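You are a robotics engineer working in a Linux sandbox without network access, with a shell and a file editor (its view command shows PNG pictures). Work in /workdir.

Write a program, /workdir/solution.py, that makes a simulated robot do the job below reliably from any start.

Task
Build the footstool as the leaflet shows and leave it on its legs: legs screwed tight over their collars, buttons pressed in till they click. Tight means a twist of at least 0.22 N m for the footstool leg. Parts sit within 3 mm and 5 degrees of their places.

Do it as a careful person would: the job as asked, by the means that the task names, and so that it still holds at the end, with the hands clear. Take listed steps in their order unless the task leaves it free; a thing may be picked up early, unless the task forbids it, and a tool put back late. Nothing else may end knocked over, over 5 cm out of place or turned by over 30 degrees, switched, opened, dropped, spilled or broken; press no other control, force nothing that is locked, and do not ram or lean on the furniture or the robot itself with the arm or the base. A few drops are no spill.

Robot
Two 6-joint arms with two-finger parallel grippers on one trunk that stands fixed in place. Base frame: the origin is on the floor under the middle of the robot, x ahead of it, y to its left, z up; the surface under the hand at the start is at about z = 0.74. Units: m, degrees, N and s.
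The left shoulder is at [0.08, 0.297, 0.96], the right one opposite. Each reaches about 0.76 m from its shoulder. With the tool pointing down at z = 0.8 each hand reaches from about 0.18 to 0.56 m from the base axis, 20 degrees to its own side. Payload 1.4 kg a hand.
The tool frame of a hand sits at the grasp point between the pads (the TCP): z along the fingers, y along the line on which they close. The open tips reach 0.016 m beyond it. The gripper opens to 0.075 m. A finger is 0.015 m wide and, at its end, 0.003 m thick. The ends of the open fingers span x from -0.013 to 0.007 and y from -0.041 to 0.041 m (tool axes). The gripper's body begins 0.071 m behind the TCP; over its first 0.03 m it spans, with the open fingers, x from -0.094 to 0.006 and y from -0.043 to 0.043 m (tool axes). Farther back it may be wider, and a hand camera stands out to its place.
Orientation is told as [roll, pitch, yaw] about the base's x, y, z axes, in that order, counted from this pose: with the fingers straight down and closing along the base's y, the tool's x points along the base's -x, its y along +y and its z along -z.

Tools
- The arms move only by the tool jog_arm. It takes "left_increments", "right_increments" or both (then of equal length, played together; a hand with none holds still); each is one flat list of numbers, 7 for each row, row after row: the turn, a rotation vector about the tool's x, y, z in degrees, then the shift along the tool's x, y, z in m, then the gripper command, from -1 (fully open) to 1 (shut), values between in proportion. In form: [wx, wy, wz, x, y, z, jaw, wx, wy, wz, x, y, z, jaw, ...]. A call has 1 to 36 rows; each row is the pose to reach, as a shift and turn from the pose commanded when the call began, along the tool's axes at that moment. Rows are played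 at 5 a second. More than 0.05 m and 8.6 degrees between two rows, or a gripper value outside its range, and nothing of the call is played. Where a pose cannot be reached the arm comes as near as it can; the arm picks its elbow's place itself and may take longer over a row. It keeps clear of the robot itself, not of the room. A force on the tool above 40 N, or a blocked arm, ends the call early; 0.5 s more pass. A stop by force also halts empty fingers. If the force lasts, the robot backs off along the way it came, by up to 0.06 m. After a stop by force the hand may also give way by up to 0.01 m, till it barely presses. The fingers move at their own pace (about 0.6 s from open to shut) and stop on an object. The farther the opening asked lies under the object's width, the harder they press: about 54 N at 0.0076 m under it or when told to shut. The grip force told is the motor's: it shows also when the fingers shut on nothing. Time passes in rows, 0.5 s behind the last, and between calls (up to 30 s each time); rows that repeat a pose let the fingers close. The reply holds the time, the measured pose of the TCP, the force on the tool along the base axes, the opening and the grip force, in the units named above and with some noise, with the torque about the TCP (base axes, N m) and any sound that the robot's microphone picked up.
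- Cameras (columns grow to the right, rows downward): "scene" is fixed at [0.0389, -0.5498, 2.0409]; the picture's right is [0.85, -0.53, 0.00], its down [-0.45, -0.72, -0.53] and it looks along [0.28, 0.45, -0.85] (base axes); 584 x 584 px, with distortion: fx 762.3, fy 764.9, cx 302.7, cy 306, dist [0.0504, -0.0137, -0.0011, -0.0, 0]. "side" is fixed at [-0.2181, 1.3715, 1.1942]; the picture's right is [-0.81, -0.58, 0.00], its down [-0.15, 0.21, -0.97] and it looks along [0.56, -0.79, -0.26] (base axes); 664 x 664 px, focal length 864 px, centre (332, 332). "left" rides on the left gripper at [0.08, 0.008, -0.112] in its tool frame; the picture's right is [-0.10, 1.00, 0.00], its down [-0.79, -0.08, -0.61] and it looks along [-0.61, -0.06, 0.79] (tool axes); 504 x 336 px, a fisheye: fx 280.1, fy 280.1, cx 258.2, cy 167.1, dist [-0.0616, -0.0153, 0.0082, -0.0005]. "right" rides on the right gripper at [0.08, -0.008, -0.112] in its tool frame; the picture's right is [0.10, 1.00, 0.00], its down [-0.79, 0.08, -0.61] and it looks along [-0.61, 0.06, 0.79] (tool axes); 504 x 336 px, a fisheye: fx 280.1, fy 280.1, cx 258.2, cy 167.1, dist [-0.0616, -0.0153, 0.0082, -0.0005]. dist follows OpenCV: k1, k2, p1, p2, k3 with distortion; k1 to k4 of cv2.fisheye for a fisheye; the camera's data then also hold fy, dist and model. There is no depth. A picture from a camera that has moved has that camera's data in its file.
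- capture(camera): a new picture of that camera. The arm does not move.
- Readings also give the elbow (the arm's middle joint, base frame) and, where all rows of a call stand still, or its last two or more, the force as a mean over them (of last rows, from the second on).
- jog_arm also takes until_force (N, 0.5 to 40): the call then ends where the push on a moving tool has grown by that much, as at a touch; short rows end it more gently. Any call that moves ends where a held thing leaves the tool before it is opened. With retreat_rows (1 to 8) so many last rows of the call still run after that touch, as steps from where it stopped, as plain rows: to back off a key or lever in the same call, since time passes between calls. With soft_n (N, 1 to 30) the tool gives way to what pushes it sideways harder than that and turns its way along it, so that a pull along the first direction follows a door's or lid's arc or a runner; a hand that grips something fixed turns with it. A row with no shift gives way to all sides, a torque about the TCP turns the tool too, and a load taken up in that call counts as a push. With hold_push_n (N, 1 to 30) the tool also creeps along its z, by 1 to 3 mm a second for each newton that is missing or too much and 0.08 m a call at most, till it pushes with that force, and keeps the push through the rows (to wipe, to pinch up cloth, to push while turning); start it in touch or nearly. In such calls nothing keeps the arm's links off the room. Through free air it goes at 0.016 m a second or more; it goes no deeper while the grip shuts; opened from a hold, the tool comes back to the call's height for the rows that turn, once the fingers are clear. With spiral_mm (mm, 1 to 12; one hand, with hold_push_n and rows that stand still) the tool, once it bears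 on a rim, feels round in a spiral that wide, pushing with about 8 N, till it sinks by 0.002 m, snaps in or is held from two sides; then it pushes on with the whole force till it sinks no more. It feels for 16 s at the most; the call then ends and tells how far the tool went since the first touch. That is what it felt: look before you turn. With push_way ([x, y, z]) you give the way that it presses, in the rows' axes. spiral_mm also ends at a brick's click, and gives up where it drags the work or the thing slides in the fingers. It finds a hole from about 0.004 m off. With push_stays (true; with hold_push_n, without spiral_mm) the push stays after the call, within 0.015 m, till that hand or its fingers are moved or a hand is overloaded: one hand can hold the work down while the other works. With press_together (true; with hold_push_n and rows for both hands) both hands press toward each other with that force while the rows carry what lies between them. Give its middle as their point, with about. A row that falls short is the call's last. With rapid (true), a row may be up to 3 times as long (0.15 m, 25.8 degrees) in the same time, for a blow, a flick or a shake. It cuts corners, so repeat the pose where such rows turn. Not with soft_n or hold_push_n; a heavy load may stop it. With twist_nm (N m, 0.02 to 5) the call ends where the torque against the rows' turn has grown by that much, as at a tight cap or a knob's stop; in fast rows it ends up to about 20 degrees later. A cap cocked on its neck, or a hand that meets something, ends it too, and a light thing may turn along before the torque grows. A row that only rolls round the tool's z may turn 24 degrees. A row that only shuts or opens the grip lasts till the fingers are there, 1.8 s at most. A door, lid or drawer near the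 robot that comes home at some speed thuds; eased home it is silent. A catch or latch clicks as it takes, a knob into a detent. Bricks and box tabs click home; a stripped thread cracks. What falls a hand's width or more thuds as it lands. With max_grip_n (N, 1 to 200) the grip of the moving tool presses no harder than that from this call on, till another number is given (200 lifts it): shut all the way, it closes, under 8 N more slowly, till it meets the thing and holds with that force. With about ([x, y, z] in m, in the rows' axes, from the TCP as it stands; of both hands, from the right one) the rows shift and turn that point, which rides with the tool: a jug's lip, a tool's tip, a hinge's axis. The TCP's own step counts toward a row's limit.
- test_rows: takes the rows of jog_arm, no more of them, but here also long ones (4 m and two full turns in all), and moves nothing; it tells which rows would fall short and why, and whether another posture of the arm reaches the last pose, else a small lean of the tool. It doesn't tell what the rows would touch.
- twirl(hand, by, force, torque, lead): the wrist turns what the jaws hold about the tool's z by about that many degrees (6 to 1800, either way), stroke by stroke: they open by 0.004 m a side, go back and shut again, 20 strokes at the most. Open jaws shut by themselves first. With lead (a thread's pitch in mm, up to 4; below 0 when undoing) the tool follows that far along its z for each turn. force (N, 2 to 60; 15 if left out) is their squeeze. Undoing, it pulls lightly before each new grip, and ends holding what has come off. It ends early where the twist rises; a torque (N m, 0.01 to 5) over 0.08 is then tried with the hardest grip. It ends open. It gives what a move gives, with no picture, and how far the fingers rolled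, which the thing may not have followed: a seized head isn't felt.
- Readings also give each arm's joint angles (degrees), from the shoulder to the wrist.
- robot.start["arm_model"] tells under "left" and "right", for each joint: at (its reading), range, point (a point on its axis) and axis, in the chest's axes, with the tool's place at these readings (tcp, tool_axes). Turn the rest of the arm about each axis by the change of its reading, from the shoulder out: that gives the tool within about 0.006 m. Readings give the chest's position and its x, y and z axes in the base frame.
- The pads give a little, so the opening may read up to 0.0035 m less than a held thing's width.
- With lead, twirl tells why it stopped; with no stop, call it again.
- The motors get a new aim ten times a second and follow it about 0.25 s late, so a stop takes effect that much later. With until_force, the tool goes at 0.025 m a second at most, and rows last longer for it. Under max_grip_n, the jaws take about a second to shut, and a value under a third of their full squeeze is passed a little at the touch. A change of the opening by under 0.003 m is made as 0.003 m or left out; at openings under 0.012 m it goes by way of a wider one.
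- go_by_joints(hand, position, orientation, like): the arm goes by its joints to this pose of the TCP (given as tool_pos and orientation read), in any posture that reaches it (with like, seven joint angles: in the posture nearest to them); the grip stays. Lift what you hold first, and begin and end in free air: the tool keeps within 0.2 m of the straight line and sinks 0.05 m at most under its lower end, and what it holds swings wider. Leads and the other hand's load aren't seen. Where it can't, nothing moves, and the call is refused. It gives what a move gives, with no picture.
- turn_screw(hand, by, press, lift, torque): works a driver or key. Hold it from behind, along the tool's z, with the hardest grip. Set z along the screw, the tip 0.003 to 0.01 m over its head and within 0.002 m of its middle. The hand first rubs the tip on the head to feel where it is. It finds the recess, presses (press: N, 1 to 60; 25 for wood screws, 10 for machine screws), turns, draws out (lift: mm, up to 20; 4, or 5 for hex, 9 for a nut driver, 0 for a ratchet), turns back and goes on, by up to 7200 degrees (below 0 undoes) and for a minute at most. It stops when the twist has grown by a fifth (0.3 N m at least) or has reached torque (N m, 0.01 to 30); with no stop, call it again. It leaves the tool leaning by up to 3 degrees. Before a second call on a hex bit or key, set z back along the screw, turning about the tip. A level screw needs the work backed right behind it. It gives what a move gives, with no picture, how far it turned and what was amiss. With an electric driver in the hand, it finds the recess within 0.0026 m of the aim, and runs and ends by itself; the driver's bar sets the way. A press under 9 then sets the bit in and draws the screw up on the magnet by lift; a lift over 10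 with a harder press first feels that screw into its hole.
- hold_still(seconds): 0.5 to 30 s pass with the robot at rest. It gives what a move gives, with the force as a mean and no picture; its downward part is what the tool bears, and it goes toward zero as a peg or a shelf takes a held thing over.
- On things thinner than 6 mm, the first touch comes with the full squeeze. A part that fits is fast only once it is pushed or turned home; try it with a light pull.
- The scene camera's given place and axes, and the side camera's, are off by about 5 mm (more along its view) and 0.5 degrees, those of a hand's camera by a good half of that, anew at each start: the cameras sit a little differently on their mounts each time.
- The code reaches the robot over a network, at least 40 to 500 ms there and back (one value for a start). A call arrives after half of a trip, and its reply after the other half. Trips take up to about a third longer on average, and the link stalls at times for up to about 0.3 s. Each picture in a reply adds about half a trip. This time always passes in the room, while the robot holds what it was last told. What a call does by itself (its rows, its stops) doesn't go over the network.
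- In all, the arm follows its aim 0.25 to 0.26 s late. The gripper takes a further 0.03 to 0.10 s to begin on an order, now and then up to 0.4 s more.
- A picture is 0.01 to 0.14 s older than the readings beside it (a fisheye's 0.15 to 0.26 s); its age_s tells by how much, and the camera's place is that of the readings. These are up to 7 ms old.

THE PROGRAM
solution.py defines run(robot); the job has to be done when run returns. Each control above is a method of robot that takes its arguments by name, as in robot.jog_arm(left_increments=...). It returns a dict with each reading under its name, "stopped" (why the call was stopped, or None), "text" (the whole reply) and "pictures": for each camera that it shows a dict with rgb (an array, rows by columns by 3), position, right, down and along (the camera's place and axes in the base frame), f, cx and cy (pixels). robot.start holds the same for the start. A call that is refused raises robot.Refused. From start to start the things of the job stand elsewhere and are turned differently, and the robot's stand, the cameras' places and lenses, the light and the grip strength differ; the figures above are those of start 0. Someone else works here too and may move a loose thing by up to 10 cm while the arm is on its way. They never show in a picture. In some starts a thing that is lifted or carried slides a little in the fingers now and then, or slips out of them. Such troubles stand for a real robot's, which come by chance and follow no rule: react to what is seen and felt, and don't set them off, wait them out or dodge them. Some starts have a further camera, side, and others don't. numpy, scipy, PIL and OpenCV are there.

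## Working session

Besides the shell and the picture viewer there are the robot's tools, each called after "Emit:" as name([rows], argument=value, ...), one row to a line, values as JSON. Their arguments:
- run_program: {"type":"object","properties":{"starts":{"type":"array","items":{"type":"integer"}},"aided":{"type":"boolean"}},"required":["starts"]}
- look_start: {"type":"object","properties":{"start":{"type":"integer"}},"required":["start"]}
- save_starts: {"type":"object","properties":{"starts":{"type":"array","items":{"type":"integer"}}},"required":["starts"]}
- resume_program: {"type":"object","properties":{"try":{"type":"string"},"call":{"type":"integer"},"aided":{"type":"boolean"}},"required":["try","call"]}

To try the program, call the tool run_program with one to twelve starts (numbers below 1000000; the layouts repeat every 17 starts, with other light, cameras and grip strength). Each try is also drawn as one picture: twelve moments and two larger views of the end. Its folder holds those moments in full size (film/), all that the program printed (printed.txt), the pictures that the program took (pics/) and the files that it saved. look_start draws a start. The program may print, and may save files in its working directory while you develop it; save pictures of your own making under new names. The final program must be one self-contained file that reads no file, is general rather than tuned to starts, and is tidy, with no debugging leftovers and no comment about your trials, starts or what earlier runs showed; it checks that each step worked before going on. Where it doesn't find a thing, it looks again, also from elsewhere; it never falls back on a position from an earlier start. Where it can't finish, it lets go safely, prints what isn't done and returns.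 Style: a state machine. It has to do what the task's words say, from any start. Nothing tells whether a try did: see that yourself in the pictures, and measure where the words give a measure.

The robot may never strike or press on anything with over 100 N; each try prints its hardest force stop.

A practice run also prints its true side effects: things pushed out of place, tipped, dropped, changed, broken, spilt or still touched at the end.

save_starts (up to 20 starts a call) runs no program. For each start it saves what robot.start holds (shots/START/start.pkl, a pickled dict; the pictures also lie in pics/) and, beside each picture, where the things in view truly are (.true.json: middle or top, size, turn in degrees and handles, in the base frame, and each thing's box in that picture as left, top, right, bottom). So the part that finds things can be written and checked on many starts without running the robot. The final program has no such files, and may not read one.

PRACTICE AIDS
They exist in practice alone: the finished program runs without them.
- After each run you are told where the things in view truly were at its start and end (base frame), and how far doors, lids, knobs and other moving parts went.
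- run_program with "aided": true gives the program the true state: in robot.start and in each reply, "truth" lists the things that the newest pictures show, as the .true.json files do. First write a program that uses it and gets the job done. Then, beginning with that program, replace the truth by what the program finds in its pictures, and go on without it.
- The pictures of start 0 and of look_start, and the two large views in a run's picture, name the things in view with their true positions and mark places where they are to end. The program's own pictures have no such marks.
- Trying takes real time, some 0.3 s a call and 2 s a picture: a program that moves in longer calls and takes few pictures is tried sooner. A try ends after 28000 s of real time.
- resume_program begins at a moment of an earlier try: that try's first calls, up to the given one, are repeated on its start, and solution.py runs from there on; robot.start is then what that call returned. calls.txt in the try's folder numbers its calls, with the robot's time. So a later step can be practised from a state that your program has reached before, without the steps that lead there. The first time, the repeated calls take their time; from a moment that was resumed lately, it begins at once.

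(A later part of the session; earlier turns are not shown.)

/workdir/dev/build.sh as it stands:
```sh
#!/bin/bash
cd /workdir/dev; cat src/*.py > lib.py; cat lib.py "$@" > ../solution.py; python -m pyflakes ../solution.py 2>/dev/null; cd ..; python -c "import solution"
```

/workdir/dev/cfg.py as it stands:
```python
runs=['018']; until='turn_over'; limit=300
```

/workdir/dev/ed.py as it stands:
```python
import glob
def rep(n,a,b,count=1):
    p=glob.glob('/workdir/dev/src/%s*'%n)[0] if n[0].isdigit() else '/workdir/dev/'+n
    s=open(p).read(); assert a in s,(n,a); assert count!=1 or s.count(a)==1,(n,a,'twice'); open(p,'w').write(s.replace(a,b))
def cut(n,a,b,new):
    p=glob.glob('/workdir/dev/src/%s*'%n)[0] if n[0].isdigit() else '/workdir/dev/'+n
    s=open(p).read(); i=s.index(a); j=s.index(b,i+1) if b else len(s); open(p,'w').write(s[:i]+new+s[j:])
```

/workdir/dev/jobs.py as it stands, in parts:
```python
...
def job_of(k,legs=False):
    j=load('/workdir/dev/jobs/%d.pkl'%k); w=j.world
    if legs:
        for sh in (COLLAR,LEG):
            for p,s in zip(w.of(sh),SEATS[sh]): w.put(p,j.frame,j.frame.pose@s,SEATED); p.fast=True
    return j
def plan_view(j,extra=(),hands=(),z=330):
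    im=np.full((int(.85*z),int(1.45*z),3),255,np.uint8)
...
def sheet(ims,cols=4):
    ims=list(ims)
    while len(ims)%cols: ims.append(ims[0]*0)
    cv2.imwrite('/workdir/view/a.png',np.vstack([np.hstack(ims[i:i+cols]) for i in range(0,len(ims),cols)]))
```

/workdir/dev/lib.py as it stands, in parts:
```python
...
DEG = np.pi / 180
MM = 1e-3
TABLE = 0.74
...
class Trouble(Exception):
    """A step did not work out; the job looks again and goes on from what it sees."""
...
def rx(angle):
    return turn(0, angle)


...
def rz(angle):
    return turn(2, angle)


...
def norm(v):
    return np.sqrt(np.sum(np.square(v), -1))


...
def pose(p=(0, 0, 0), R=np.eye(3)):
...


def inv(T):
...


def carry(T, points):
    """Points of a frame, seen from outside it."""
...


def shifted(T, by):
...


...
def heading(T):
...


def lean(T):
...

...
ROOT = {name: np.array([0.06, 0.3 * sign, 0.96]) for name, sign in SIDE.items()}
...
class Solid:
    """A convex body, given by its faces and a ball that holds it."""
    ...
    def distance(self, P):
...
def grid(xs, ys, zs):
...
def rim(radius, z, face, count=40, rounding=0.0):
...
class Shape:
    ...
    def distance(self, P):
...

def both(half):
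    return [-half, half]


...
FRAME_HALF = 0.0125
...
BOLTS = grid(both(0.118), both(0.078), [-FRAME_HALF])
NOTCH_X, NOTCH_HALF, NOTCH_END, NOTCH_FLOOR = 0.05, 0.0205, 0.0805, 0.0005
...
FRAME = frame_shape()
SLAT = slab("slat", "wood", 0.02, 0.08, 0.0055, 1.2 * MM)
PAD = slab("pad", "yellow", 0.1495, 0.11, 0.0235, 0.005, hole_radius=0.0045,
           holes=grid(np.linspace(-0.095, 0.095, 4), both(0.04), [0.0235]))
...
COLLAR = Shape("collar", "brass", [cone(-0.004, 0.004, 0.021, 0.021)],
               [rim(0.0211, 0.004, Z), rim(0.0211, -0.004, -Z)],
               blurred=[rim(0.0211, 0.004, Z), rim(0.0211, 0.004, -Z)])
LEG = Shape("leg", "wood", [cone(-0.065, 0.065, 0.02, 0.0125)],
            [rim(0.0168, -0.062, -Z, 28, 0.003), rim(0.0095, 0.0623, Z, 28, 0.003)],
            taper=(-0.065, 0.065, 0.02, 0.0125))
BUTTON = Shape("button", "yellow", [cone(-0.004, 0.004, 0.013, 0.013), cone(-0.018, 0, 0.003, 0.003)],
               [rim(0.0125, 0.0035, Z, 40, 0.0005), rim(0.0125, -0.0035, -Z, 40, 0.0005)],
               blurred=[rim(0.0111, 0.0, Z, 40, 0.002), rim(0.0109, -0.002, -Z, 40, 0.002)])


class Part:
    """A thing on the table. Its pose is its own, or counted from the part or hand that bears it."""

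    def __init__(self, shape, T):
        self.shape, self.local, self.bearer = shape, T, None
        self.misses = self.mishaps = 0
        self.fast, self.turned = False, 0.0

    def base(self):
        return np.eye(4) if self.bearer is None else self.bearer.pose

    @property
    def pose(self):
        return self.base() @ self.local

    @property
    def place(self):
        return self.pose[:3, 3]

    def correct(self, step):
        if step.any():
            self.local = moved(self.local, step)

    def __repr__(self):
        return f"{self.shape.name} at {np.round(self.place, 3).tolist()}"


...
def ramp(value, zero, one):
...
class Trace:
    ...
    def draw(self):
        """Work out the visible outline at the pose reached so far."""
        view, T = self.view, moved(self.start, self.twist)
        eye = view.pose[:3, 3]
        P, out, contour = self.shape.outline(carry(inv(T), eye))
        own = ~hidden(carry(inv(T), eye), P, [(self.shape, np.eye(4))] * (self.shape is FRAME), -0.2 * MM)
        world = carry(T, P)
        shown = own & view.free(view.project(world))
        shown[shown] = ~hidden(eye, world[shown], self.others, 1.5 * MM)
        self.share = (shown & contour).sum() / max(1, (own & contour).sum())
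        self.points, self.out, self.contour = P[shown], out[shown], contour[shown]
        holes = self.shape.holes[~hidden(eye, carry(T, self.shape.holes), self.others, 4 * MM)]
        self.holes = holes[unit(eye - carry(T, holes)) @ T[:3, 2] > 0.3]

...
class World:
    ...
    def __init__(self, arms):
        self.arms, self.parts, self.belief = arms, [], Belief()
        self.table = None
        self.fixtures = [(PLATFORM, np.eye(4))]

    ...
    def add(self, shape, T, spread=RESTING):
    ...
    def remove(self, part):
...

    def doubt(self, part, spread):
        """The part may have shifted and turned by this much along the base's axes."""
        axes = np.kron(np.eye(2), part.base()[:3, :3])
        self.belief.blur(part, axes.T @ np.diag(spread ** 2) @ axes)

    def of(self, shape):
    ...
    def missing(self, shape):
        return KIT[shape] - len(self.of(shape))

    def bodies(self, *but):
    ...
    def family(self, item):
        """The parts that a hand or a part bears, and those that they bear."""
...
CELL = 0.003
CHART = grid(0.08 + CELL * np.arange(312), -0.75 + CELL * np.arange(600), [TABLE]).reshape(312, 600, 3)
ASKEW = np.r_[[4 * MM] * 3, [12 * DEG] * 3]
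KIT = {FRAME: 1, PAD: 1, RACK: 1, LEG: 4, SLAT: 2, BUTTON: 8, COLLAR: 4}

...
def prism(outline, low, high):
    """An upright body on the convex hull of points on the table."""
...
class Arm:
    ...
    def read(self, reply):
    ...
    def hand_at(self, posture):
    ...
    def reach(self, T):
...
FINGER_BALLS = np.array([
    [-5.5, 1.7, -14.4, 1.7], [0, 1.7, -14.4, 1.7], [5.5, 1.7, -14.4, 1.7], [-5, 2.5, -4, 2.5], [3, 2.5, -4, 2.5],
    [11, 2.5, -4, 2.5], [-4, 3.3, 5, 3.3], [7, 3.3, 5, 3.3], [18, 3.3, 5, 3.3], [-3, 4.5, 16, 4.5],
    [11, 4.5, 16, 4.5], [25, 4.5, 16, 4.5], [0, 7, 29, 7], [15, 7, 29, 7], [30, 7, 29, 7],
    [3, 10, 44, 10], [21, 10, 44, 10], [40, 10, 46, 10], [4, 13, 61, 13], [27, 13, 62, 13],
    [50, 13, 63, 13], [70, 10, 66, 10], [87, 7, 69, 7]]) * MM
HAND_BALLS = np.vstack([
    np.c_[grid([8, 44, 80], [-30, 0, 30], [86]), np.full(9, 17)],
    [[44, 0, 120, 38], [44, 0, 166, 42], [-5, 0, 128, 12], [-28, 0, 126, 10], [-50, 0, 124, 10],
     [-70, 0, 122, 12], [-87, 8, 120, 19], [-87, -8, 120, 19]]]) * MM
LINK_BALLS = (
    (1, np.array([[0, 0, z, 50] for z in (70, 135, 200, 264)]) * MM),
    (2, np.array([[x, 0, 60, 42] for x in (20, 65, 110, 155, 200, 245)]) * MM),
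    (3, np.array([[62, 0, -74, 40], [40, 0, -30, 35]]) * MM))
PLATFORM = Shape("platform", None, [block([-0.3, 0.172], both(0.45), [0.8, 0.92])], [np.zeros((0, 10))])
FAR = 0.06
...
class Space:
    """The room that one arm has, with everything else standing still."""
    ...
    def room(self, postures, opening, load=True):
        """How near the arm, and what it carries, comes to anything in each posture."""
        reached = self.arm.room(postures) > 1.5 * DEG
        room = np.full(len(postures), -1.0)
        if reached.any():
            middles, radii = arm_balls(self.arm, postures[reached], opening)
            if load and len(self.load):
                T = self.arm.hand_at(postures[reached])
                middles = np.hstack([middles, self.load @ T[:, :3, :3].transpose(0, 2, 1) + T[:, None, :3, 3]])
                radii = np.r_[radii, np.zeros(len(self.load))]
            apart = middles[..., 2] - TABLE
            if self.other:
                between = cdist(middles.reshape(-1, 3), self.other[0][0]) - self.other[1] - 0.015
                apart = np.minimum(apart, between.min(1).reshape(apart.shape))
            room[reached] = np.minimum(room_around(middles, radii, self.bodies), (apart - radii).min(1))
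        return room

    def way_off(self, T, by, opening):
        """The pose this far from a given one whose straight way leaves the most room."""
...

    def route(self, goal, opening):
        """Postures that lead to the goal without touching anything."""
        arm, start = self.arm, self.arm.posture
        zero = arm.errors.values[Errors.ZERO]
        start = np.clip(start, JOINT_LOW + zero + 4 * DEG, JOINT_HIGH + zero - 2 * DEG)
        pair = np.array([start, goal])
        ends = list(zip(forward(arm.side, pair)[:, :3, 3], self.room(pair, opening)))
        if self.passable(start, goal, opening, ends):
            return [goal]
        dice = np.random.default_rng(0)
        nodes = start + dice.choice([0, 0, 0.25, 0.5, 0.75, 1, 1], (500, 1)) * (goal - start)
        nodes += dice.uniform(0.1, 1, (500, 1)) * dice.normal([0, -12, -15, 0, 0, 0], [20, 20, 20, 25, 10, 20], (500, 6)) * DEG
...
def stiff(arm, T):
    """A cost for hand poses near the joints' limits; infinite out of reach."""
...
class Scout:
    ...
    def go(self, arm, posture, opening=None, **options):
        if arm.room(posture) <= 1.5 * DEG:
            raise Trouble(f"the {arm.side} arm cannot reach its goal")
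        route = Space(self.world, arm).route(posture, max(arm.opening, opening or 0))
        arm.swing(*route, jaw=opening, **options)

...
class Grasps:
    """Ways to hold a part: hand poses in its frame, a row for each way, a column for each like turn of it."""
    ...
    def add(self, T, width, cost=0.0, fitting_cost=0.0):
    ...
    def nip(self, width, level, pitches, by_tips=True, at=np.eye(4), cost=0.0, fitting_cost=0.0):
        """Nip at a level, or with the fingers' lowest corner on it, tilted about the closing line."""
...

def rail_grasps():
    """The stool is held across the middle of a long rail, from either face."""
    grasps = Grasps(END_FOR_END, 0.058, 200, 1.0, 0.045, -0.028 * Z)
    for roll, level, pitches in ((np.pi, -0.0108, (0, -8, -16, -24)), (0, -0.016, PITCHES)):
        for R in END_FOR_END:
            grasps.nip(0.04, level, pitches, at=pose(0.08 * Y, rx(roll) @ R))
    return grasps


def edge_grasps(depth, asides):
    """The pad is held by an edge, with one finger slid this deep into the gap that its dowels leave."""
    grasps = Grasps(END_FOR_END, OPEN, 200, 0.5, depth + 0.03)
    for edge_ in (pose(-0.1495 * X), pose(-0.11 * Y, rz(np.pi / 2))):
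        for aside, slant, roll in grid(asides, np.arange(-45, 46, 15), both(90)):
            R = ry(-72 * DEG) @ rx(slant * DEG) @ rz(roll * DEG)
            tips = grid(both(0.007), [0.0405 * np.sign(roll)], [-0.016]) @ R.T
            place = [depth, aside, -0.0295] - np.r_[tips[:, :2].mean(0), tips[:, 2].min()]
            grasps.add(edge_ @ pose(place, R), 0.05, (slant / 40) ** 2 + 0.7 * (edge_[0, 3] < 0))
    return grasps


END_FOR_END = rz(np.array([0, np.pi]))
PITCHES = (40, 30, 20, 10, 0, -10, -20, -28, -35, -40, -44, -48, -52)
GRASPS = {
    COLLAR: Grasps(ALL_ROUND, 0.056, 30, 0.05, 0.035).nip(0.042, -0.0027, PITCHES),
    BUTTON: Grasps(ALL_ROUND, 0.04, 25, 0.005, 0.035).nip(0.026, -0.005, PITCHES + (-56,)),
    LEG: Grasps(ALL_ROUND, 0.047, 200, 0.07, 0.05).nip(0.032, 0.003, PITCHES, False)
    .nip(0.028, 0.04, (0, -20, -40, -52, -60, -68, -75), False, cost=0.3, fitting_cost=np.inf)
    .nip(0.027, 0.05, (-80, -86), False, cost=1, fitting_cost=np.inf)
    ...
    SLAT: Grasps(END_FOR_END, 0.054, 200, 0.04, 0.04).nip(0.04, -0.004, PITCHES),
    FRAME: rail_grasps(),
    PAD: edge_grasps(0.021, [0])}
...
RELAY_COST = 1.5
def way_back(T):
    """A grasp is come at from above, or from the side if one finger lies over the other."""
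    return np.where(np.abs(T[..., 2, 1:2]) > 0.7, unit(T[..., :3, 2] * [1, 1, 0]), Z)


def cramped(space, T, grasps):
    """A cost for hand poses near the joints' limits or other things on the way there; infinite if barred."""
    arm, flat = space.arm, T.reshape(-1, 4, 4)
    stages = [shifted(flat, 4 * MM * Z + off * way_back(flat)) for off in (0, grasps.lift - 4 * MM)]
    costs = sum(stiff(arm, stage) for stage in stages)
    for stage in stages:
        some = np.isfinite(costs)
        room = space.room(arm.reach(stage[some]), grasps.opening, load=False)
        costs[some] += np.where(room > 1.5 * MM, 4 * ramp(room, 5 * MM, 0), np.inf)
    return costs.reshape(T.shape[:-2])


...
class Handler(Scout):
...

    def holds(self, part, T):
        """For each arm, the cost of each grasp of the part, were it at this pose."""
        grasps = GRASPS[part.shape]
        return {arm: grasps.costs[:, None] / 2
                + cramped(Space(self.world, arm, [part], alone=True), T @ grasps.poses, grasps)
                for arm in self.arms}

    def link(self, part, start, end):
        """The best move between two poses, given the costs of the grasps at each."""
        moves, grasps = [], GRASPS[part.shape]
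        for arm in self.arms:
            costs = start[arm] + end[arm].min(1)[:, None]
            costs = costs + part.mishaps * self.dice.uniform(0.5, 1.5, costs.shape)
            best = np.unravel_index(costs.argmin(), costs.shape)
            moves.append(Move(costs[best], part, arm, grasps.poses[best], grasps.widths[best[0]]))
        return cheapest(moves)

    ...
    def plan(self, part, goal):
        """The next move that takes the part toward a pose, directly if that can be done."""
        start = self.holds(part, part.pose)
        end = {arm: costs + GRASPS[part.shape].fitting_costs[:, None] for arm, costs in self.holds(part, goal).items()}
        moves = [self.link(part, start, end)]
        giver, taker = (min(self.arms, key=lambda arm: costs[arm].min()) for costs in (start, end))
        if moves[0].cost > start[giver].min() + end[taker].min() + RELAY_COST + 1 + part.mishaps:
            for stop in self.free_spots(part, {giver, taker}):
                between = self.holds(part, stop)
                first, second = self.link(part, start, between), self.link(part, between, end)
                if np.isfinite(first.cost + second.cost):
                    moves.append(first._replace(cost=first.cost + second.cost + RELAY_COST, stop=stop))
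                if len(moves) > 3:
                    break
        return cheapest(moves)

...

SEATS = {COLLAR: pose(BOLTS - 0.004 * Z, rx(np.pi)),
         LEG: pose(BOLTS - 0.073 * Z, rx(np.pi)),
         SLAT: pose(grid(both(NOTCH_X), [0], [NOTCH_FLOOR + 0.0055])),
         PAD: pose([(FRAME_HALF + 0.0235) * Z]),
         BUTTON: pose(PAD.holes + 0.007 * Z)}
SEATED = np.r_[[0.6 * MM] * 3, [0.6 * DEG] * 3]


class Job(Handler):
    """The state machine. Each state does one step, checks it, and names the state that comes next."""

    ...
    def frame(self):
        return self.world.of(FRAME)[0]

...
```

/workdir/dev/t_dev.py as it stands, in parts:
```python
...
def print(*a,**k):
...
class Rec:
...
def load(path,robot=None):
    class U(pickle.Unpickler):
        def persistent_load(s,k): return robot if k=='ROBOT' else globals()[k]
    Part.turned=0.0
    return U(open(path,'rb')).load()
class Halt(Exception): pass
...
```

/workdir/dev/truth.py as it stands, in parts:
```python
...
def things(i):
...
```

```bash
cd /workdir/dev; python - <<'E'
from ed import *
rep('05','''class Part:
    """A thing on''','''SEATS = {COLLAR: pose(BOLTS - 0.004 * Z, rx(np.pi)),
         LEG: pose(BOLTS - 0.073 * Z, rx(np.pi)),
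         SLAT: pose(grid(both(NOTCH_X), [0], [NOTCH_FLOOR + 0.0055])),
         PAD: pose([(FRAME_HALF + 0.0235) * Z]),
         BUTTON: pose(PAD.holes + 0.007 * Z)}
STOOL = Assembly("stool", FRAME, [(shape, seat) for shape in (COLLAR, LEG) for seat in SEATS[shape]])


class Part:
    """A thing on''')
rep('05','''0.002), rim(0.0109, -0.002, -Z, 40, 0.002)])


SEATS''','''0.002), rim(0.0109, -0.002, -Z, 40, 0.002)])
SEATS''')
rep('05','''def both(half):''','''class Assembly(Shape):
    """A shape with others fixed to it, each at its pose."""

    def __init__(self, name, main, pieces):
        self.pieces = [(main, np.eye(4))] + pieces
        solids = [Solid(carry(T, solid.corners), solid.normals @ T[:3, :3].T)
                  for shape, T in self.pieces for solid in shape.solids]
        super().__init__(name, main.colour, solids, [main.edges], main.holes, main.hole_radius)

    def skin_points(self):
        return np.vstack([carry(T, shape.skin) for shape, T in self.pieces if shape.colour == self.colour])

    def outline(self, eye):
        rows = []
        for shape, T in self.pieces:
            if shape.colour == self.colour:
                P, out, contour = shape.outline(carry(inv(T), eye))
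                rows.append((carry(T, P), out @ T[:3, :3].T, contour))
        return [np.concatenate(column) for column in zip(*rows)]


def both(half):''')
cut('90','SEATS = {','SEATED =','')
rep('25','(self.shape is FRAME)','(self.shape in (FRAME, STOOL))')
E
./build.sh t_dev.py; cat > tmp.py <<'E'
exec(open('/workdir/dev/jobs.py').read())
finger = FINGER_BALLS + [0, .029, 0, 0]
B=np.vstack([finger, finger * [1, -1, 1, 1], HAND_BALLS])
LEGS=Assembly('x',SLAT,STOOL.pieces[1:])
offs=np.arange(-50,51,5)
print('    ',' '.join('%4d'%o for o in offs))
for p in range(-30,41,5):
    row=[]
    for o in offs:
        g=Grasps(END_FOR_END,0,0,0,0).nip(.04,-.0108,[p],at=pose([o*MM,.08,0],rx(np.pi)))
        row.append((LEGS.distance(carry(g.poses[0,0],B[:,:3]))-B[:,3]).min()/MM)
    print('%4d'%p,' '.join('%4.0f'%r for r in row))
print(len(STOOL.skin),len(STOOL.solids))
E
python tmp.py
```

```text
      -50  -45  -40  -35  -30  -25  -20  -15  -10   -5    0    5   10   15   20   25   30   35   40   45   50
 -30  -21  -25  -21  -20  -21  -23  -19  -19  -23  -22  -20  -25  -26  -27  -30  -30  -26  -22  -17  -13   -8
 -25  -20  -15  -20  -23  -19  -17  -21  -23  -19  -22  -26  -24  -28  -30  -28  -24  -20  -15  -10   -5   -1
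 -20  -20  -22  -19  -15  -20  -23  -19  -20  -24  -24  -25  -28  -29  -26  -21  -17  -12   -7   -2   -1   -6
 -15  -18  -15  -20  -23  -19  -18  -23  -25  -23  -27  -28  -26  -22  -18  -13   -8   -3   -2   -7  -11  -16
 -10  -19  -22  -18  -18  -22  -24  -22  -26  -28  -26  -22  -18  -13   -8   -7   -3   -6  -11  -16  -21  -26
  -5  -17  -18  -22  -23  -22  -26  -27  -26  -22  -17  -13   -8   -7   -7   -7  -11  -16  -21  -26  -30  -29
   0  -23  -22  -22  -26  -27  -24  -20  -16  -11   -7   -7   -7   -7  -10  -15  -20  -25  -29  -30  -26  -28
   5  -23  -26  -26  -23  -19  -14   -9   -7   -7   -7   -7   -8  -13  -18  -23  -28  -31  -28  -29  -34  -39
  10  -25  -21  -16  -12   -7   -8   -8   -8   -8   -8  -11  -16  -21  -26  -30  -31  -30  -35  -40  -45  -49
  15  -14   -9   -4   -2   -4   -8   -8   -9  -14  -19  -24  -29  -34  -37  -37  -37  -40  -45  -50  -49  -45
  20   -1   -0   -4   -4   -8  -13  -18  -23  -28  -33  -38  -43  -45  -45  -45  -45  -50  -50  -45  -41  -36
  25   -1   -6  -11  -16  -21  -26  -31  -36  -41  -46  -51  -53  -49  -45  -49  -51  -47  -42  -37  -32  -27
  30  -14  -19  -24  -28  -33  -38  -43  -48  -53  -53  -48  -43  -48  -52  -49  -44  -39  -34  -29  -25  -22
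  35  -25  -30  -35  -40  -45  -50  -54  -52  -48  -43  -46  -51  -52  -47  -42  -37  -33  -28  -23  -24  -27
  40  -35  -40  -45  -50  -54  -53  -49  -44  -44  -49  -53  -51  -46  -41  -36  -33  -29  -25  -23  -28  -32
375 24
```

```bash
cd /workdir/dev; sed -i "s/Assembly('x',SLAT/Assembly('x',COLLAR/; s/arange(-50,51,5)/arange(-65,61,5)/" tmp.py; python tmp.py; python - <<'E'
import cv2,glob
ims=[]
for f in sorted(glob.glob('/workdir/shots/*/pics/*side.png'))[:0]: pass
im=cv2.imread('/workdir/start0/pics/000_side.png')[0:300,380:664]
cv2.imwrite('/workdir/view/a.png',cv2.resize(cv2.convertScaleAbs(im,alpha=1.6),None,fx=3,fy=3,interpolation=cv2.INTER_CUBIC))
E
```

```text
      -65  -60  -55  -50  -45  -40  -35  -30  -25  -20  -15  -10   -5    0    5   10   15   20   25   30   35   40   45   50   55   60
 -30  -25  -20  -20  -21  -25  -21  -20  -21  -23  -19  -19  -23  -22  -20  -25  -26  -27  -30  -30  -26  -22  -17  -13   -8   -3    2
 -25  -17  -21  -24  -20  -15  -20  -23  -19  -17  -21  -23  -19  -22  -26  -24  -28  -30  -28  -24  -20  -15  -10   -5   -1   -1   -6
 -20  -24  -19  -15  -20  -22  -19  -15  -20  -23  -19  -20  -24  -24  -25  -28  -29  -26  -21  -17  -12   -7   -2   -1   -6  -11  -16
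 -15  -15  -20  -22  -18  -15  -20  -23  -19  -18  -23  -25  -23  -27  -28  -26  -22  -18  -13   -8   -3   -2   -7  -11  -16  -21  -26
 -10  -21  -17  -15  -19  -22  -18  -18  -22  -24  -22  -26  -28  -26  -22  -18  -13   -8   -3   -2   -6  -11  -16  -21  -26  -30  -27
  -5  -15  -20  -21  -17  -18  -22  -23  -22  -26  -27  -26  -22  -17  -13   -8   -3   -1   -6  -11  -16  -21  -26  -30  -29  -24  -26
   0  -20  -16  -19  -23  -22  -22  -26  -27  -24  -20  -16  -11   -6   -1   -0   -5  -10  -15  -20  -25  -29  -30  -26  -28  -33  -38
   5  -20  -23  -20  -23  -26  -26  -23  -19  -14   -9   -4    1    2   -3   -8  -13  -18  -23  -28  -31  -28  -29  -34  -39  -44  -49
  10  -20  -24  -26  -25  -21  -16  -12   -7   -2    3    4   -1   -6  -11  -16  -21  -26  -30  -31  -30  -35  -40  -45  -49  -49  -44
  15  -25  -22  -18  -14   -9   -4    1    5    1   -4   -9  -14  -19  -24  -29  -34  -37  -37  -37  -40  -45  -50  -49  -45  -40  -35
  20  -15  -11   -6   -1    4    2   -3   -8  -13  -18  -23  -28  -33  -38  -43  -45  -45  -45  -45  -50  -50  -45  -41  -36  -31  -26
  25   -2    3    3   -1   -6  -11  -16  -21  -26  -31  -36  -41  -46  -51  -53  -49  -45  -49  -51  -47  -42  -37  -32  -27  -22  -23
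  30    1   -4   -9  -14  -19  -24  -28  -33  -38  -43  -48  -53  -53  -48  -43  -48  -52  -49  -44  -39  -34  -29  -25  -22  -25  -30
  35  -10  -15  -20  -25  -30  -35  -40  -45  -50  -54  -52  -48  -43  -46  -51  -52  -47  -42  -37  -33  -28  -23  -24  -27  -31  -30
  40  -21  -25  -30  -35  -40  -45  -50  -54  -53  -49  -44  -44  -49  -53  -51  -46  -41  -36  -33  -29  -25  -23  -28  -32  -30  -25
375 24
```

View /workdir/view/a.png

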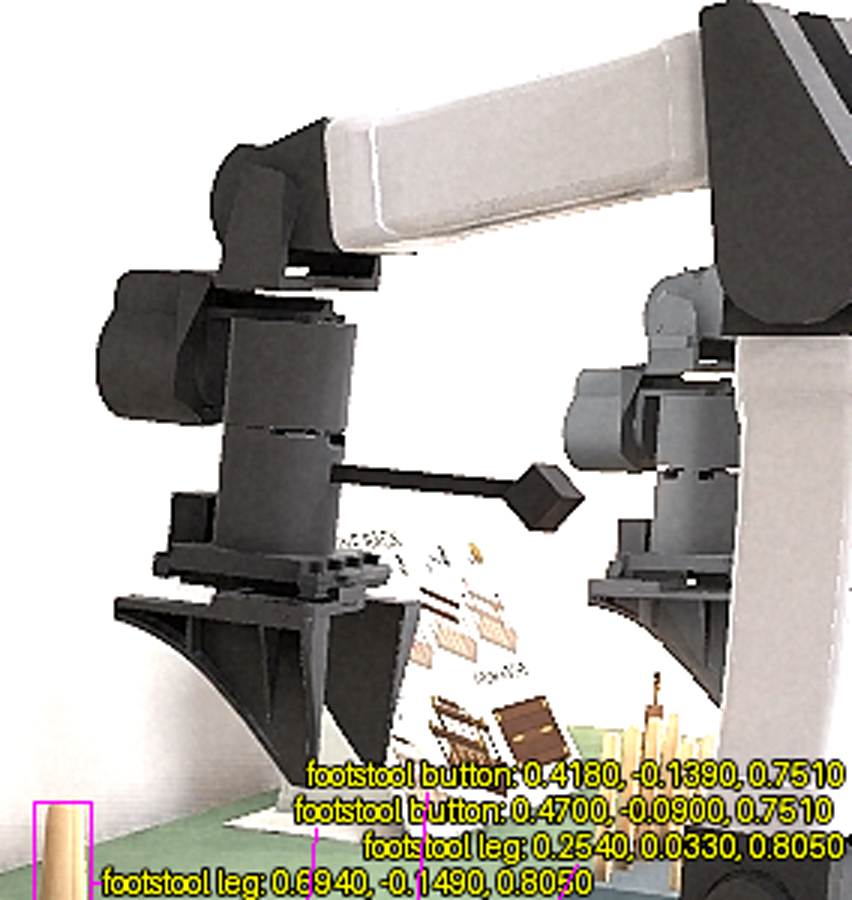

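```bash
cd /workdir/dev; cat > tmp.py <<'E'
exec(open('/workdir/dev/jobs.py').read())
finger = FINGER_BALLS + [0, .029, 0, 0]
B=np.vstack([finger, finger * [1, -1, 1, 1], HAND_BALLS])
LEGS=Assembly('x',COLLAR,STOOL.pieces[1:])
offs=np.arange(-90,91,2)
best={}
for lev in (-.0108,-.006):
  for p in range(-55,51,5):
    row=[]
    for o in offs:
        g=Grasps(END_FOR_END,0,0,0,0).nip(.04,lev,[p],at=pose([o*MM,.08,0],rx(np.pi)))
        row.append((LEGS.distance(carry(g.poses[0,0],B[:,:3]))-B[:,3]).min()/MM)
    row=np.array(row); i=np.argmax(np.minimum(row,6)-.01*abs(offs))
    print(lev,p,offs[i],'%.1f'%row[i],end=' | ')
    if lev<-.01: best[p]=offs[i]
  print()
g=Grasps(END_FOR_END,.058,200,1,.045)
ps=[-40,-35,0,5,10,15,20,25]
for p in ps:
    for R in END_FOR_END: g.nip(.04,-.0108,[p],at=pose(.08*Y,rx(np.pi)@R)@pose(best[p]*MM*X))
print(ps)
for k in range(17):
    j=job_of(k,True); f=j.frame
    for a in j.arms:
        c=cramped(Space(j.world,a,[f]+j.world.family(f),alone=True),f.pose@g.poses,g)
        if np.isfinite(c).any(): print(k,a.side[0],c.reshape(len(ps),-1).min(1),np.isfinite(c.reshape(len(ps),2,2)[5]).ravel()*1)
E
python tmp.py
```

```text
-0.0108 -55 84 6.7 | -0.0108 -50 84 7.6 | -0.0108 -45 82 7.6 | -0.0108 -40 78 6.8 | -0.0108 -35 70 5.7 | -0.0108 -30 62 2.9 | -0.0108 -25 52 1.4 | -0.0108 -20 44 -0.3 | -0.0108 -15 34 -0.6 | -0.0108 -10 24 -0.5 | -0.0108 -5 14 -0.0 | -0.0108 0 4 0.9 | -0.0108 5 -6 2.6 | -0.0108 10 -18 5.0 | -0.0108 15 -30 5.5 | -0.0108 20 -44 5.2 | -0.0108 25 -58 4.7 | -0.0108 30 -70 6.1 | -0.0108 35 -82 6.6 | -0.0108 40 -90 4.1 | -0.0108 45 -90 -5.1 | -0.0108 50 -90 -13.3 | 
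-0.006 -55 84 6.8 | -0.006 -50 84 7.6 | -0.006 -45 82 7.6 | -0.006 -40 76 7.3 | -0.006 -35 70 5.9 | -0.006 -30 62 3.2 | -0.006 -25 52 1.7 | -0.006 -20 44 -0.1 | -0.006 -15 34 -0.3 | -0.006 -10 24 -0.3 | -0.006 -5 14 0.2 | -0.006 0 4 1.2 | -0.006 5 -6 2.8 | -0.006 10 -18 5.3 | -0.006 15 -30 5.8 | -0.006 20 -44 5.5 | -0.006 25 -58 5.0 | -0.006 30 -70 6.4 | -0.006 35 -82 6.9 | -0.006 40 -90 4.4 | -0.006 45 -90 -4.9 | -0.006 50 -90 -13.1 | 
[-40, -35, 0, 5, 10, 15, 20, 25]
0 l [0.06 0.06 0.05 0.05 0.05 0.05 0.05 0.06] [1 1 1 1]
1 l [0.12 0.11 0.06 0.06 0.06 0.06 0.06 0.06] [1 0 1 0]
2 l [0.13 0.12 0.08 0.09 0.09 0.09 0.09 0.09] [1 0 1 0]
3 r [0.2  0.24  inf  inf  inf  inf  inf  inf] [0 0 0 0]
3 l [0.04 0.04 0.06 0.06 0.07 0.07 0.07 0.07] [1 1 1 1]
4 r [0.21 0.26  inf  inf  inf  inf  inf  inf] [0 0 0 0]
4 l [0.04 0.04 0.06 0.07 0.07 0.08 0.08 0.08] [1 1 0 1]
5 r [1.23  inf  inf  inf  inf  inf  inf  inf] [0 0 0 0]
5 l [0.04 0.05 0.14 0.16 0.18 0.23 0.32 0.48] [0 0 1 0]
6 r [0.12 0.14 0.52 0.65 0.83 5.61  inf  inf] [0 0 1 0]
6 l [0.06 0.07 0.14 0.15 0.17 0.18 0.22 0.26] [1 0 0 0]
7 l [0.11 0.1  0.06 0.06 0.06 0.06 0.06 0.06] [1 1 1 1]
8 l [0.06 0.07 0.13 0.14 0.15 0.15 0.16 0.16] [1 0 1 0]
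9 l [0.09 0.08 0.04 0.04 0.04 0.03 0.03 0.03] [1 1 1 1]
10 l [0.14 0.17 1.67  inf  inf  inf  inf  inf] [0 0 0 0]
11 r [7.22  inf  inf  inf  inf  inf  inf  inf] [0 0 0 0]
11 l [0.11 0.1  0.11 0.11 0.1  0.1  0.09 0.09] [1 1 1 1]
12 l [0.08 0.1  0.38 0.48 0.59 1.91  inf  inf] [0 0 1 0]
13 r [0.2  0.24  inf  inf  inf  inf  inf  inf] [0 0 0 0]
13 l [0.04 0.03 0.08 0.09 0.1  0.13 0.16 0.23] [0 1 1 0]
14 l [0.16 0.17 0.24 0.25 0.25 0.24 0.25 0.26] [1 0 1 0]
15 l [0.15 0.15 0.16 0.16 0.16 0.15 0.15 0.15] [1 0 1 0]
16 l [0.08 0.09 0.36 0.45 0.66 4.58  inf  inf] [0 0 1 0]
```

```bash
cd /workdir/dev; python - <<'E'
from ed import *
cut('60','def rail_grasps','def edge_grasps','''def rail_grasps():
    """The stool is held across a long rail: from the top, or from below, where the hand just fits between two legs."""
    grasps = Grasps(END_FOR_END, 0.058, 200, 1.0, 0.045, -0.028 * Z)
    for R in END_FOR_END:
        grasps.nip(0.04, -0.016, PITCHES, at=pose(0.08 * Y, R))
        for pitch, aside, cost in ((10, -0.018, 0), (15, -0.03, 0.2), (5, -0.006, 1), (-35, 0.07, 2)):
            grasps.nip(0.04, -0.0108, [pitch], at=pose(0.08 * Y, rx(np.pi) @ R) @ pose(aside * X), cost=cost)
    return grasps


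''')
rep('60','FRAME: rail_grasps()','STOOL: rail_grasps()')
rep('60','np.arange(-45, 46, 15), both(90)','np.arange(-48, 49, 6), both(90)')
rep('60','''    costs = sum(stiff(arm, stage) for stage in stages)
''','''    slope = np.abs(flat[:, 2, 1])
    costs = sum(stiff(arm, stage) for stage in stages) + 20 * slope ** 2 * (slope < 0.8)
''')
rep('60','np.abs(T[..., 2, 1:2]) > 0.7','np.abs(T[..., 2, 1:2]) > 0.8')
cut('60','    def holds','    def link','''    def holds(self, part, T):
        """For each arm, the cost of each grasp of the part, were it at this pose."""
        grasps, costs = GRASPS[part.shape], {}
        for arm in self.arms:
            space = Space(self.world, arm, [part], alone=True)
            space.bodies += [(STOOL, shifted(T, 4 * MM * Z))] * (part.shape is STOOL)
            costs[arm] = grasps.costs[:, None] / 2 + cramped(space, T @ grasps.poses, grasps)
        return costs

    def fits(self, part, T):
        """The same for a part that is to be fitted at this pose."""
        return {arm: costs + GRASPS[part.shape].fitting_costs[:, None] for arm, costs in self.holds(part, T).items()}

''')
rep('60','''        start = self.holds(part, part.pose)
        end = {arm: costs + GRASPS[part.shape].fitting_costs[:, None] for arm, costs in self.holds(part, goal).items()}
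''','''        start, end = self.holds(part, part.pose), self.fits(part, goal)
''')
rep('50','''                radii = np.r_[radii, np.zeros(len(self.load))]
            apart = middles[..., 2] - TABLE
''','''                radii = np.r_[radii, np.zeros(len(self.load))]
            apart = middles[..., 2] - TABLE
''')
cut('50','            if load and len(self.load):','            if self.other:','''            apart = middles[..., 2] - TABLE
            if load and len(self.load):
                T = self.arm.hand_at(postures[reached])
                points = self.load @ T[:, :3, :3].transpose(0, 2, 1) + T[:, None, :3, 3]
                own = [(cdist(a, b[-LINK_COUNT:]) - radii[-LINK_COUNT:]).min(1) for a, b in zip(points, middles)]
                apart = np.hstack([apart, np.minimum(points[..., 2] - TABLE, np.add(own, 0.017))])
                middles, radii = np.hstack([middles, points]), np.r_[radii, np.zeros(len(self.load))]
''')
rep('50','PLATFORM =','LINK_COUNT = sum(len(balls) for _, balls in LINK_BALLS)\nPLATFORM =')
rep('50','''    def route(self, goal, opening):
        """Postures that lead to the goal without touching anything."""
        arm, start = self.arm, self.arm.posture
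''','''    def route(self, start, goal, opening):
        """Postures that lead to the goal without touching anything."""
        arm = self.arm
''')
rep('55','route(posture, max','route(arm.posture, posture, max')
rep('30','''        self.table = None
''','''        self.table, self.kit = None, dict(KIT)
''')
rep('30','return KIT[shape] - len','return self.kit[shape] - len')
rep('30','''    def doubt(self''','''    def unite(self, part, shape):
        """From now on a part and those that it bears count as one, of this shape."""
        for piece in [part] + self.family(part):
            self.kit[piece.shape] -= 1
            if piece is not part:
                self.remove(piece)
        part.shape = shape
        self.kit[shape] += 1

    def doubt(self''')
rep('35','COLLAR: 4}','COLLAR: 4, STOOL: 0}')
rep('jobs.py','''p.fast=True
''','''p.fast=True
        w.unite(j.frame,STOOL)
''')
rep('t_dev.py','''    return U(open(path,'rb')).load()''','''    x=U(open(path,'rb')).load(); w=(x[0] if isinstance(x,tuple) else x).world
    w.__dict__.setdefault('kit',dict(KIT))
    return x''')
rep('90','return self.world.of(FRAME)[0]','return (self.world.of(FRAME) + self.world.of(STOOL))[0]')
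E
cat > src/70_turn.py <<'E'


# ---------------------------------------------------------------- turning the stool over

def least(costs):
    return min(grasps.min() for grasps in costs.values())


class Turning:
    """Finds where to set the stool down next: on its legs if a hand gets at its top, else on its side."""

    def __init__(self, handler, stool):
        self.handler, self.world, self.stool = handler, handler.world, stool
        self.grasps = GRASPS[STOOL]
        self.start = handler.holds(stool, stool.pose)
        self.from_top = self.grasps.poses[:, 0, 2, 2] > 0

    def stands(self, roll):
        """Free poses on the table with this roll, and a cost for how closely each crowds other things."""
        cells, steps = CHART[::4, ::4], 4 * CELL * np.arange(-26, 27)
        large, small = np.float64(self.world.table.distance(cells) > 0), np.zeros(cells.shape[:2])
        for shape, T in self.world.bodies(self.stool) + self.world.fixtures:
            under = prism(carry(T, shape.corners), 0, 2).distance(cells) < 6 * MM
            small, large = (small + under / under.sum(), large) if shape.radius < 0.1 else (small, large + under)
        poses, costs = [], []
        for R in rz(np.arange(0, 360 if roll else 180, 10) * DEG) @ rx(roll):
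            corners = STOOL.corners @ R.T
            apart = prism(corners, -1, 1).distance(grid(steps, steps, [0])).reshape(len(steps), -1)
            cost = (cv2.filter2D(large, -1, 100.0 * (apart < 0.016) + 0.01 * ramp(apart, 0.06, 0.02))
                    + cv2.filter2D(small, -1, 100.0 * (apart < 0.01) + 0.7 * ramp(apart, 0.05 if roll else 0.12, 0.01)))
            free = cost[::2, ::2] < 3
            poses.append(pose(cells[::2, ::2][free] - corners[:, 2].min() * Z, R))
            costs.append(cost[::2, ::2][free])
        return np.vstack(poses), np.concatenate(costs)

    def reach_costs(self, poses, start):
        """For each pose of the stool, what the best grasp costs, by the joints' limits alone."""
        costs = np.full(len(poses), np.inf)
        for arm in self.handler.arms:
            for hands, cost in zip(self.grasps.poses, start[arm].min(1)):
                for T in (poses @ hand for hand in hands if np.isfinite(cost)):
                    costs = np.minimum(costs, np.where(T[:, 2, 3] > poses[:, 2, 3] - 0.04, cost + 2 * stiff(arm, T), np.inf))
        return costs

    def choose(self, poses, costs, outlook, count):
        """Weigh so many unlike poses, the likeliest first. Gives the best move for which there is a way."""
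        moves = []
        while len(moves) < count and np.isfinite(costs).any():
            T = poses[costs.argmin()]
            move = self.handler.link(self.stool, self.start, self.handler.holds(self.stool, T))
            if np.isfinite(move.cost):
                moves.append(move._replace(cost=move.cost + costs.min() / 2 + outlook(T), stop=T))
            costs[norm((poses - T) @ [0.14, 0, 0, 1]) + norm((poses - T) @ [-0.14, 0, 0, 1]) < 0.07] = np.inf
        self.moves = moves  # DEV
        for move in sorted(moves, key=lambda move: move.cost):
            if np.isfinite(move.cost) and self.has_way(move):
                return move
        raise Trouble("there is no room to turn the stool over")

    def has_way(self, move):
        space = Space(self.world, move.arm, [self.stool], alone=True)
        space.load = carry(inv(move.grasp), STOOL.skin)
        ends = move.stop @ self.grasps.turns @ move.grasp
        ends = np.array([self.stool.pose @ move.grasp, ends[cramped(space, ends, self.grasps).argmin()]])
        try:
            self.way = space.route(*move.arm.reach(shifted(ends, 0.033 * Z)), move.width)
        except Trouble:
            return False
        return True

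    def grasp_from_top(self, T):
        return 2 * min(costs[self.from_top].min() for costs in self.handler.holds(self.stool, T).values())

    def rest_of_job(self, T):
        """What it costs to fit the remaining parts with the stool at this pose."""
        handler, total = self.handler, 0.0
        now, self.stool.local = self.stool.local, T
        self.detail = []  # DEV
        for shape, seats, detour in ((SLAT, SEATS[SLAT], RELAY_COST), (PAD, shifted(SEATS[PAD], 0.012 * Z), 6),
                                     (BUTTON, SEATS[PAD] @ SEATS[BUTTON][[0, 1, 6, 7]], 0.5)):
            parts = self.world.of(shape)
            ends = [handler.fits(part, T @ seat) for part in parts[:1] for seat in seats]
            for part in parts:
                start = handler.holds(part, part.pose)
                total += np.mean([min(handler.link(part, start, end).cost, min(least(start), 8) + least(end) + detour)
                                  for end in ends])
                self.detail.append(total)  # DEV
        self.stool.local = now
        return total

    def next_move(self):
        if any(np.isfinite(costs[self.from_top]).any() for costs in self.start.values()):
            poses, costs = self.stands(0.0)
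            out = norm((poses[:, :3, 3] - ROOT["left"])[:, :2])
            costs += self.reach_costs(poses, self.start) + 60 * (out - 0.42) ** 2
            return self.choose(poses, costs, self.rest_of_job, 60)
        poses, costs = self.stands(ON_ITS_SIDE)
        tops = dict.fromkeys(self.start, np.where(self.from_top, self.grasps.costs, np.inf)[:, None])
        costs += self.reach_costs(poses, self.start) + self.reach_costs(poses, tops)
        return self.choose(poses, costs, self.grasp_from_top, 30)


ON_ITS_SIDE = 86.1 * DEG
E
./build.sh t_dev.py; cat > tflip.py <<'E'
exec(open('/workdir/dev/jobs.py').read())
ims=[]
for k in [int(a) for a in sys.argv[1:]] or range(17):
    j=job_of(k,True); f=j.frame; T0=f.pose; ex=[]; hands=[]
    for c in ((0,0,255),(0,160,0)):
        t=time.process_time(); tu=Turning(j,f)
        try: m=tu.next_move()
        except Trouble as e: print(k,e); break
        q0=m.arm.reach(f.pose@m.grasp)
        print(k,m.arm.side[0],'%.1f'%m.cost,'%.1fs'%(time.process_time()-t),len(tu.moves),m.stop[:3,3],'%.0f'%(heading(m.stop)/DEG),'p%.0f'%(lean(m.grasp)/DEG),np.int32(q0/DEG),*[np.int32(q/DEG) for q in tu.way])
        ex.append((STOOL,m.stop,c)); hands+=[(f.pose@m.grasp,c),(m.arm.hand_at(tu.way[-1]),c)]
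        f.local=m.stop
    else:
        tu.rest_of_job(m.stop); print('     ',np.diff(tu.detail,prepend=0))
        pad=j.world.of(PAD)[0]; mp=j.link(pad,j.holds(pad,pad.pose),j.fits(pad,shifted(m.stop@SEATS[PAD][0],.012*Z)))
        if np.isfinite(mp.cost): hands.append((pad.pose@mp.grasp,(255,0,0)))
    f.local=T0; ims.append(plan_view(j,ex,hands))
sheet(ims)
E
python tflip.py
```

```text
0 there is no room to turn the stool over
1 there is no room to turn the stool over
2 there is no room to turn the stool over
3 there is no room to turn the stool over
4 there is no room to turn the stool over
5 there is no room to turn the stool over
6 there is no room to turn the stool over
7 there is no room to turn the stool over
8 there is no room to turn the stool over
9 there is no room to turn the stool over
10 there is no room to turn the stool over
11 l 6.5 8.2s 4 [ 0.66 -0.13  0.84] 20 p170 [-19  45   6 -49   9 -75] [-23  38   6 -45  11 -77] [-38  28  -5 -61  -5 -72] [-39  33  -3 -89 -12 -89] [ -30   73  -35 -131  -29  -86]
11 r 53.8 78.2s 42 [0.39 0.11 0.89] 130 p40 [   0   70  -28 -122   68  -79] [   0   61  -30 -112   68  -79] [  9  27 -23 -40  48  30] [ 21  19 -22  -7  42  88] [ 44  38 -20 -20  40  84]
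      [9.7  9.7  6.88 1.21 0.87 0.81 0.83 8.88 8.88 2.32 0.91]
12 there is no room to turn the stool over
13 there is no room to turn the stool over
14 there is no room to turn the stool over
15 there is no room to turn the stool over
16 there is no room to turn the stool over
```

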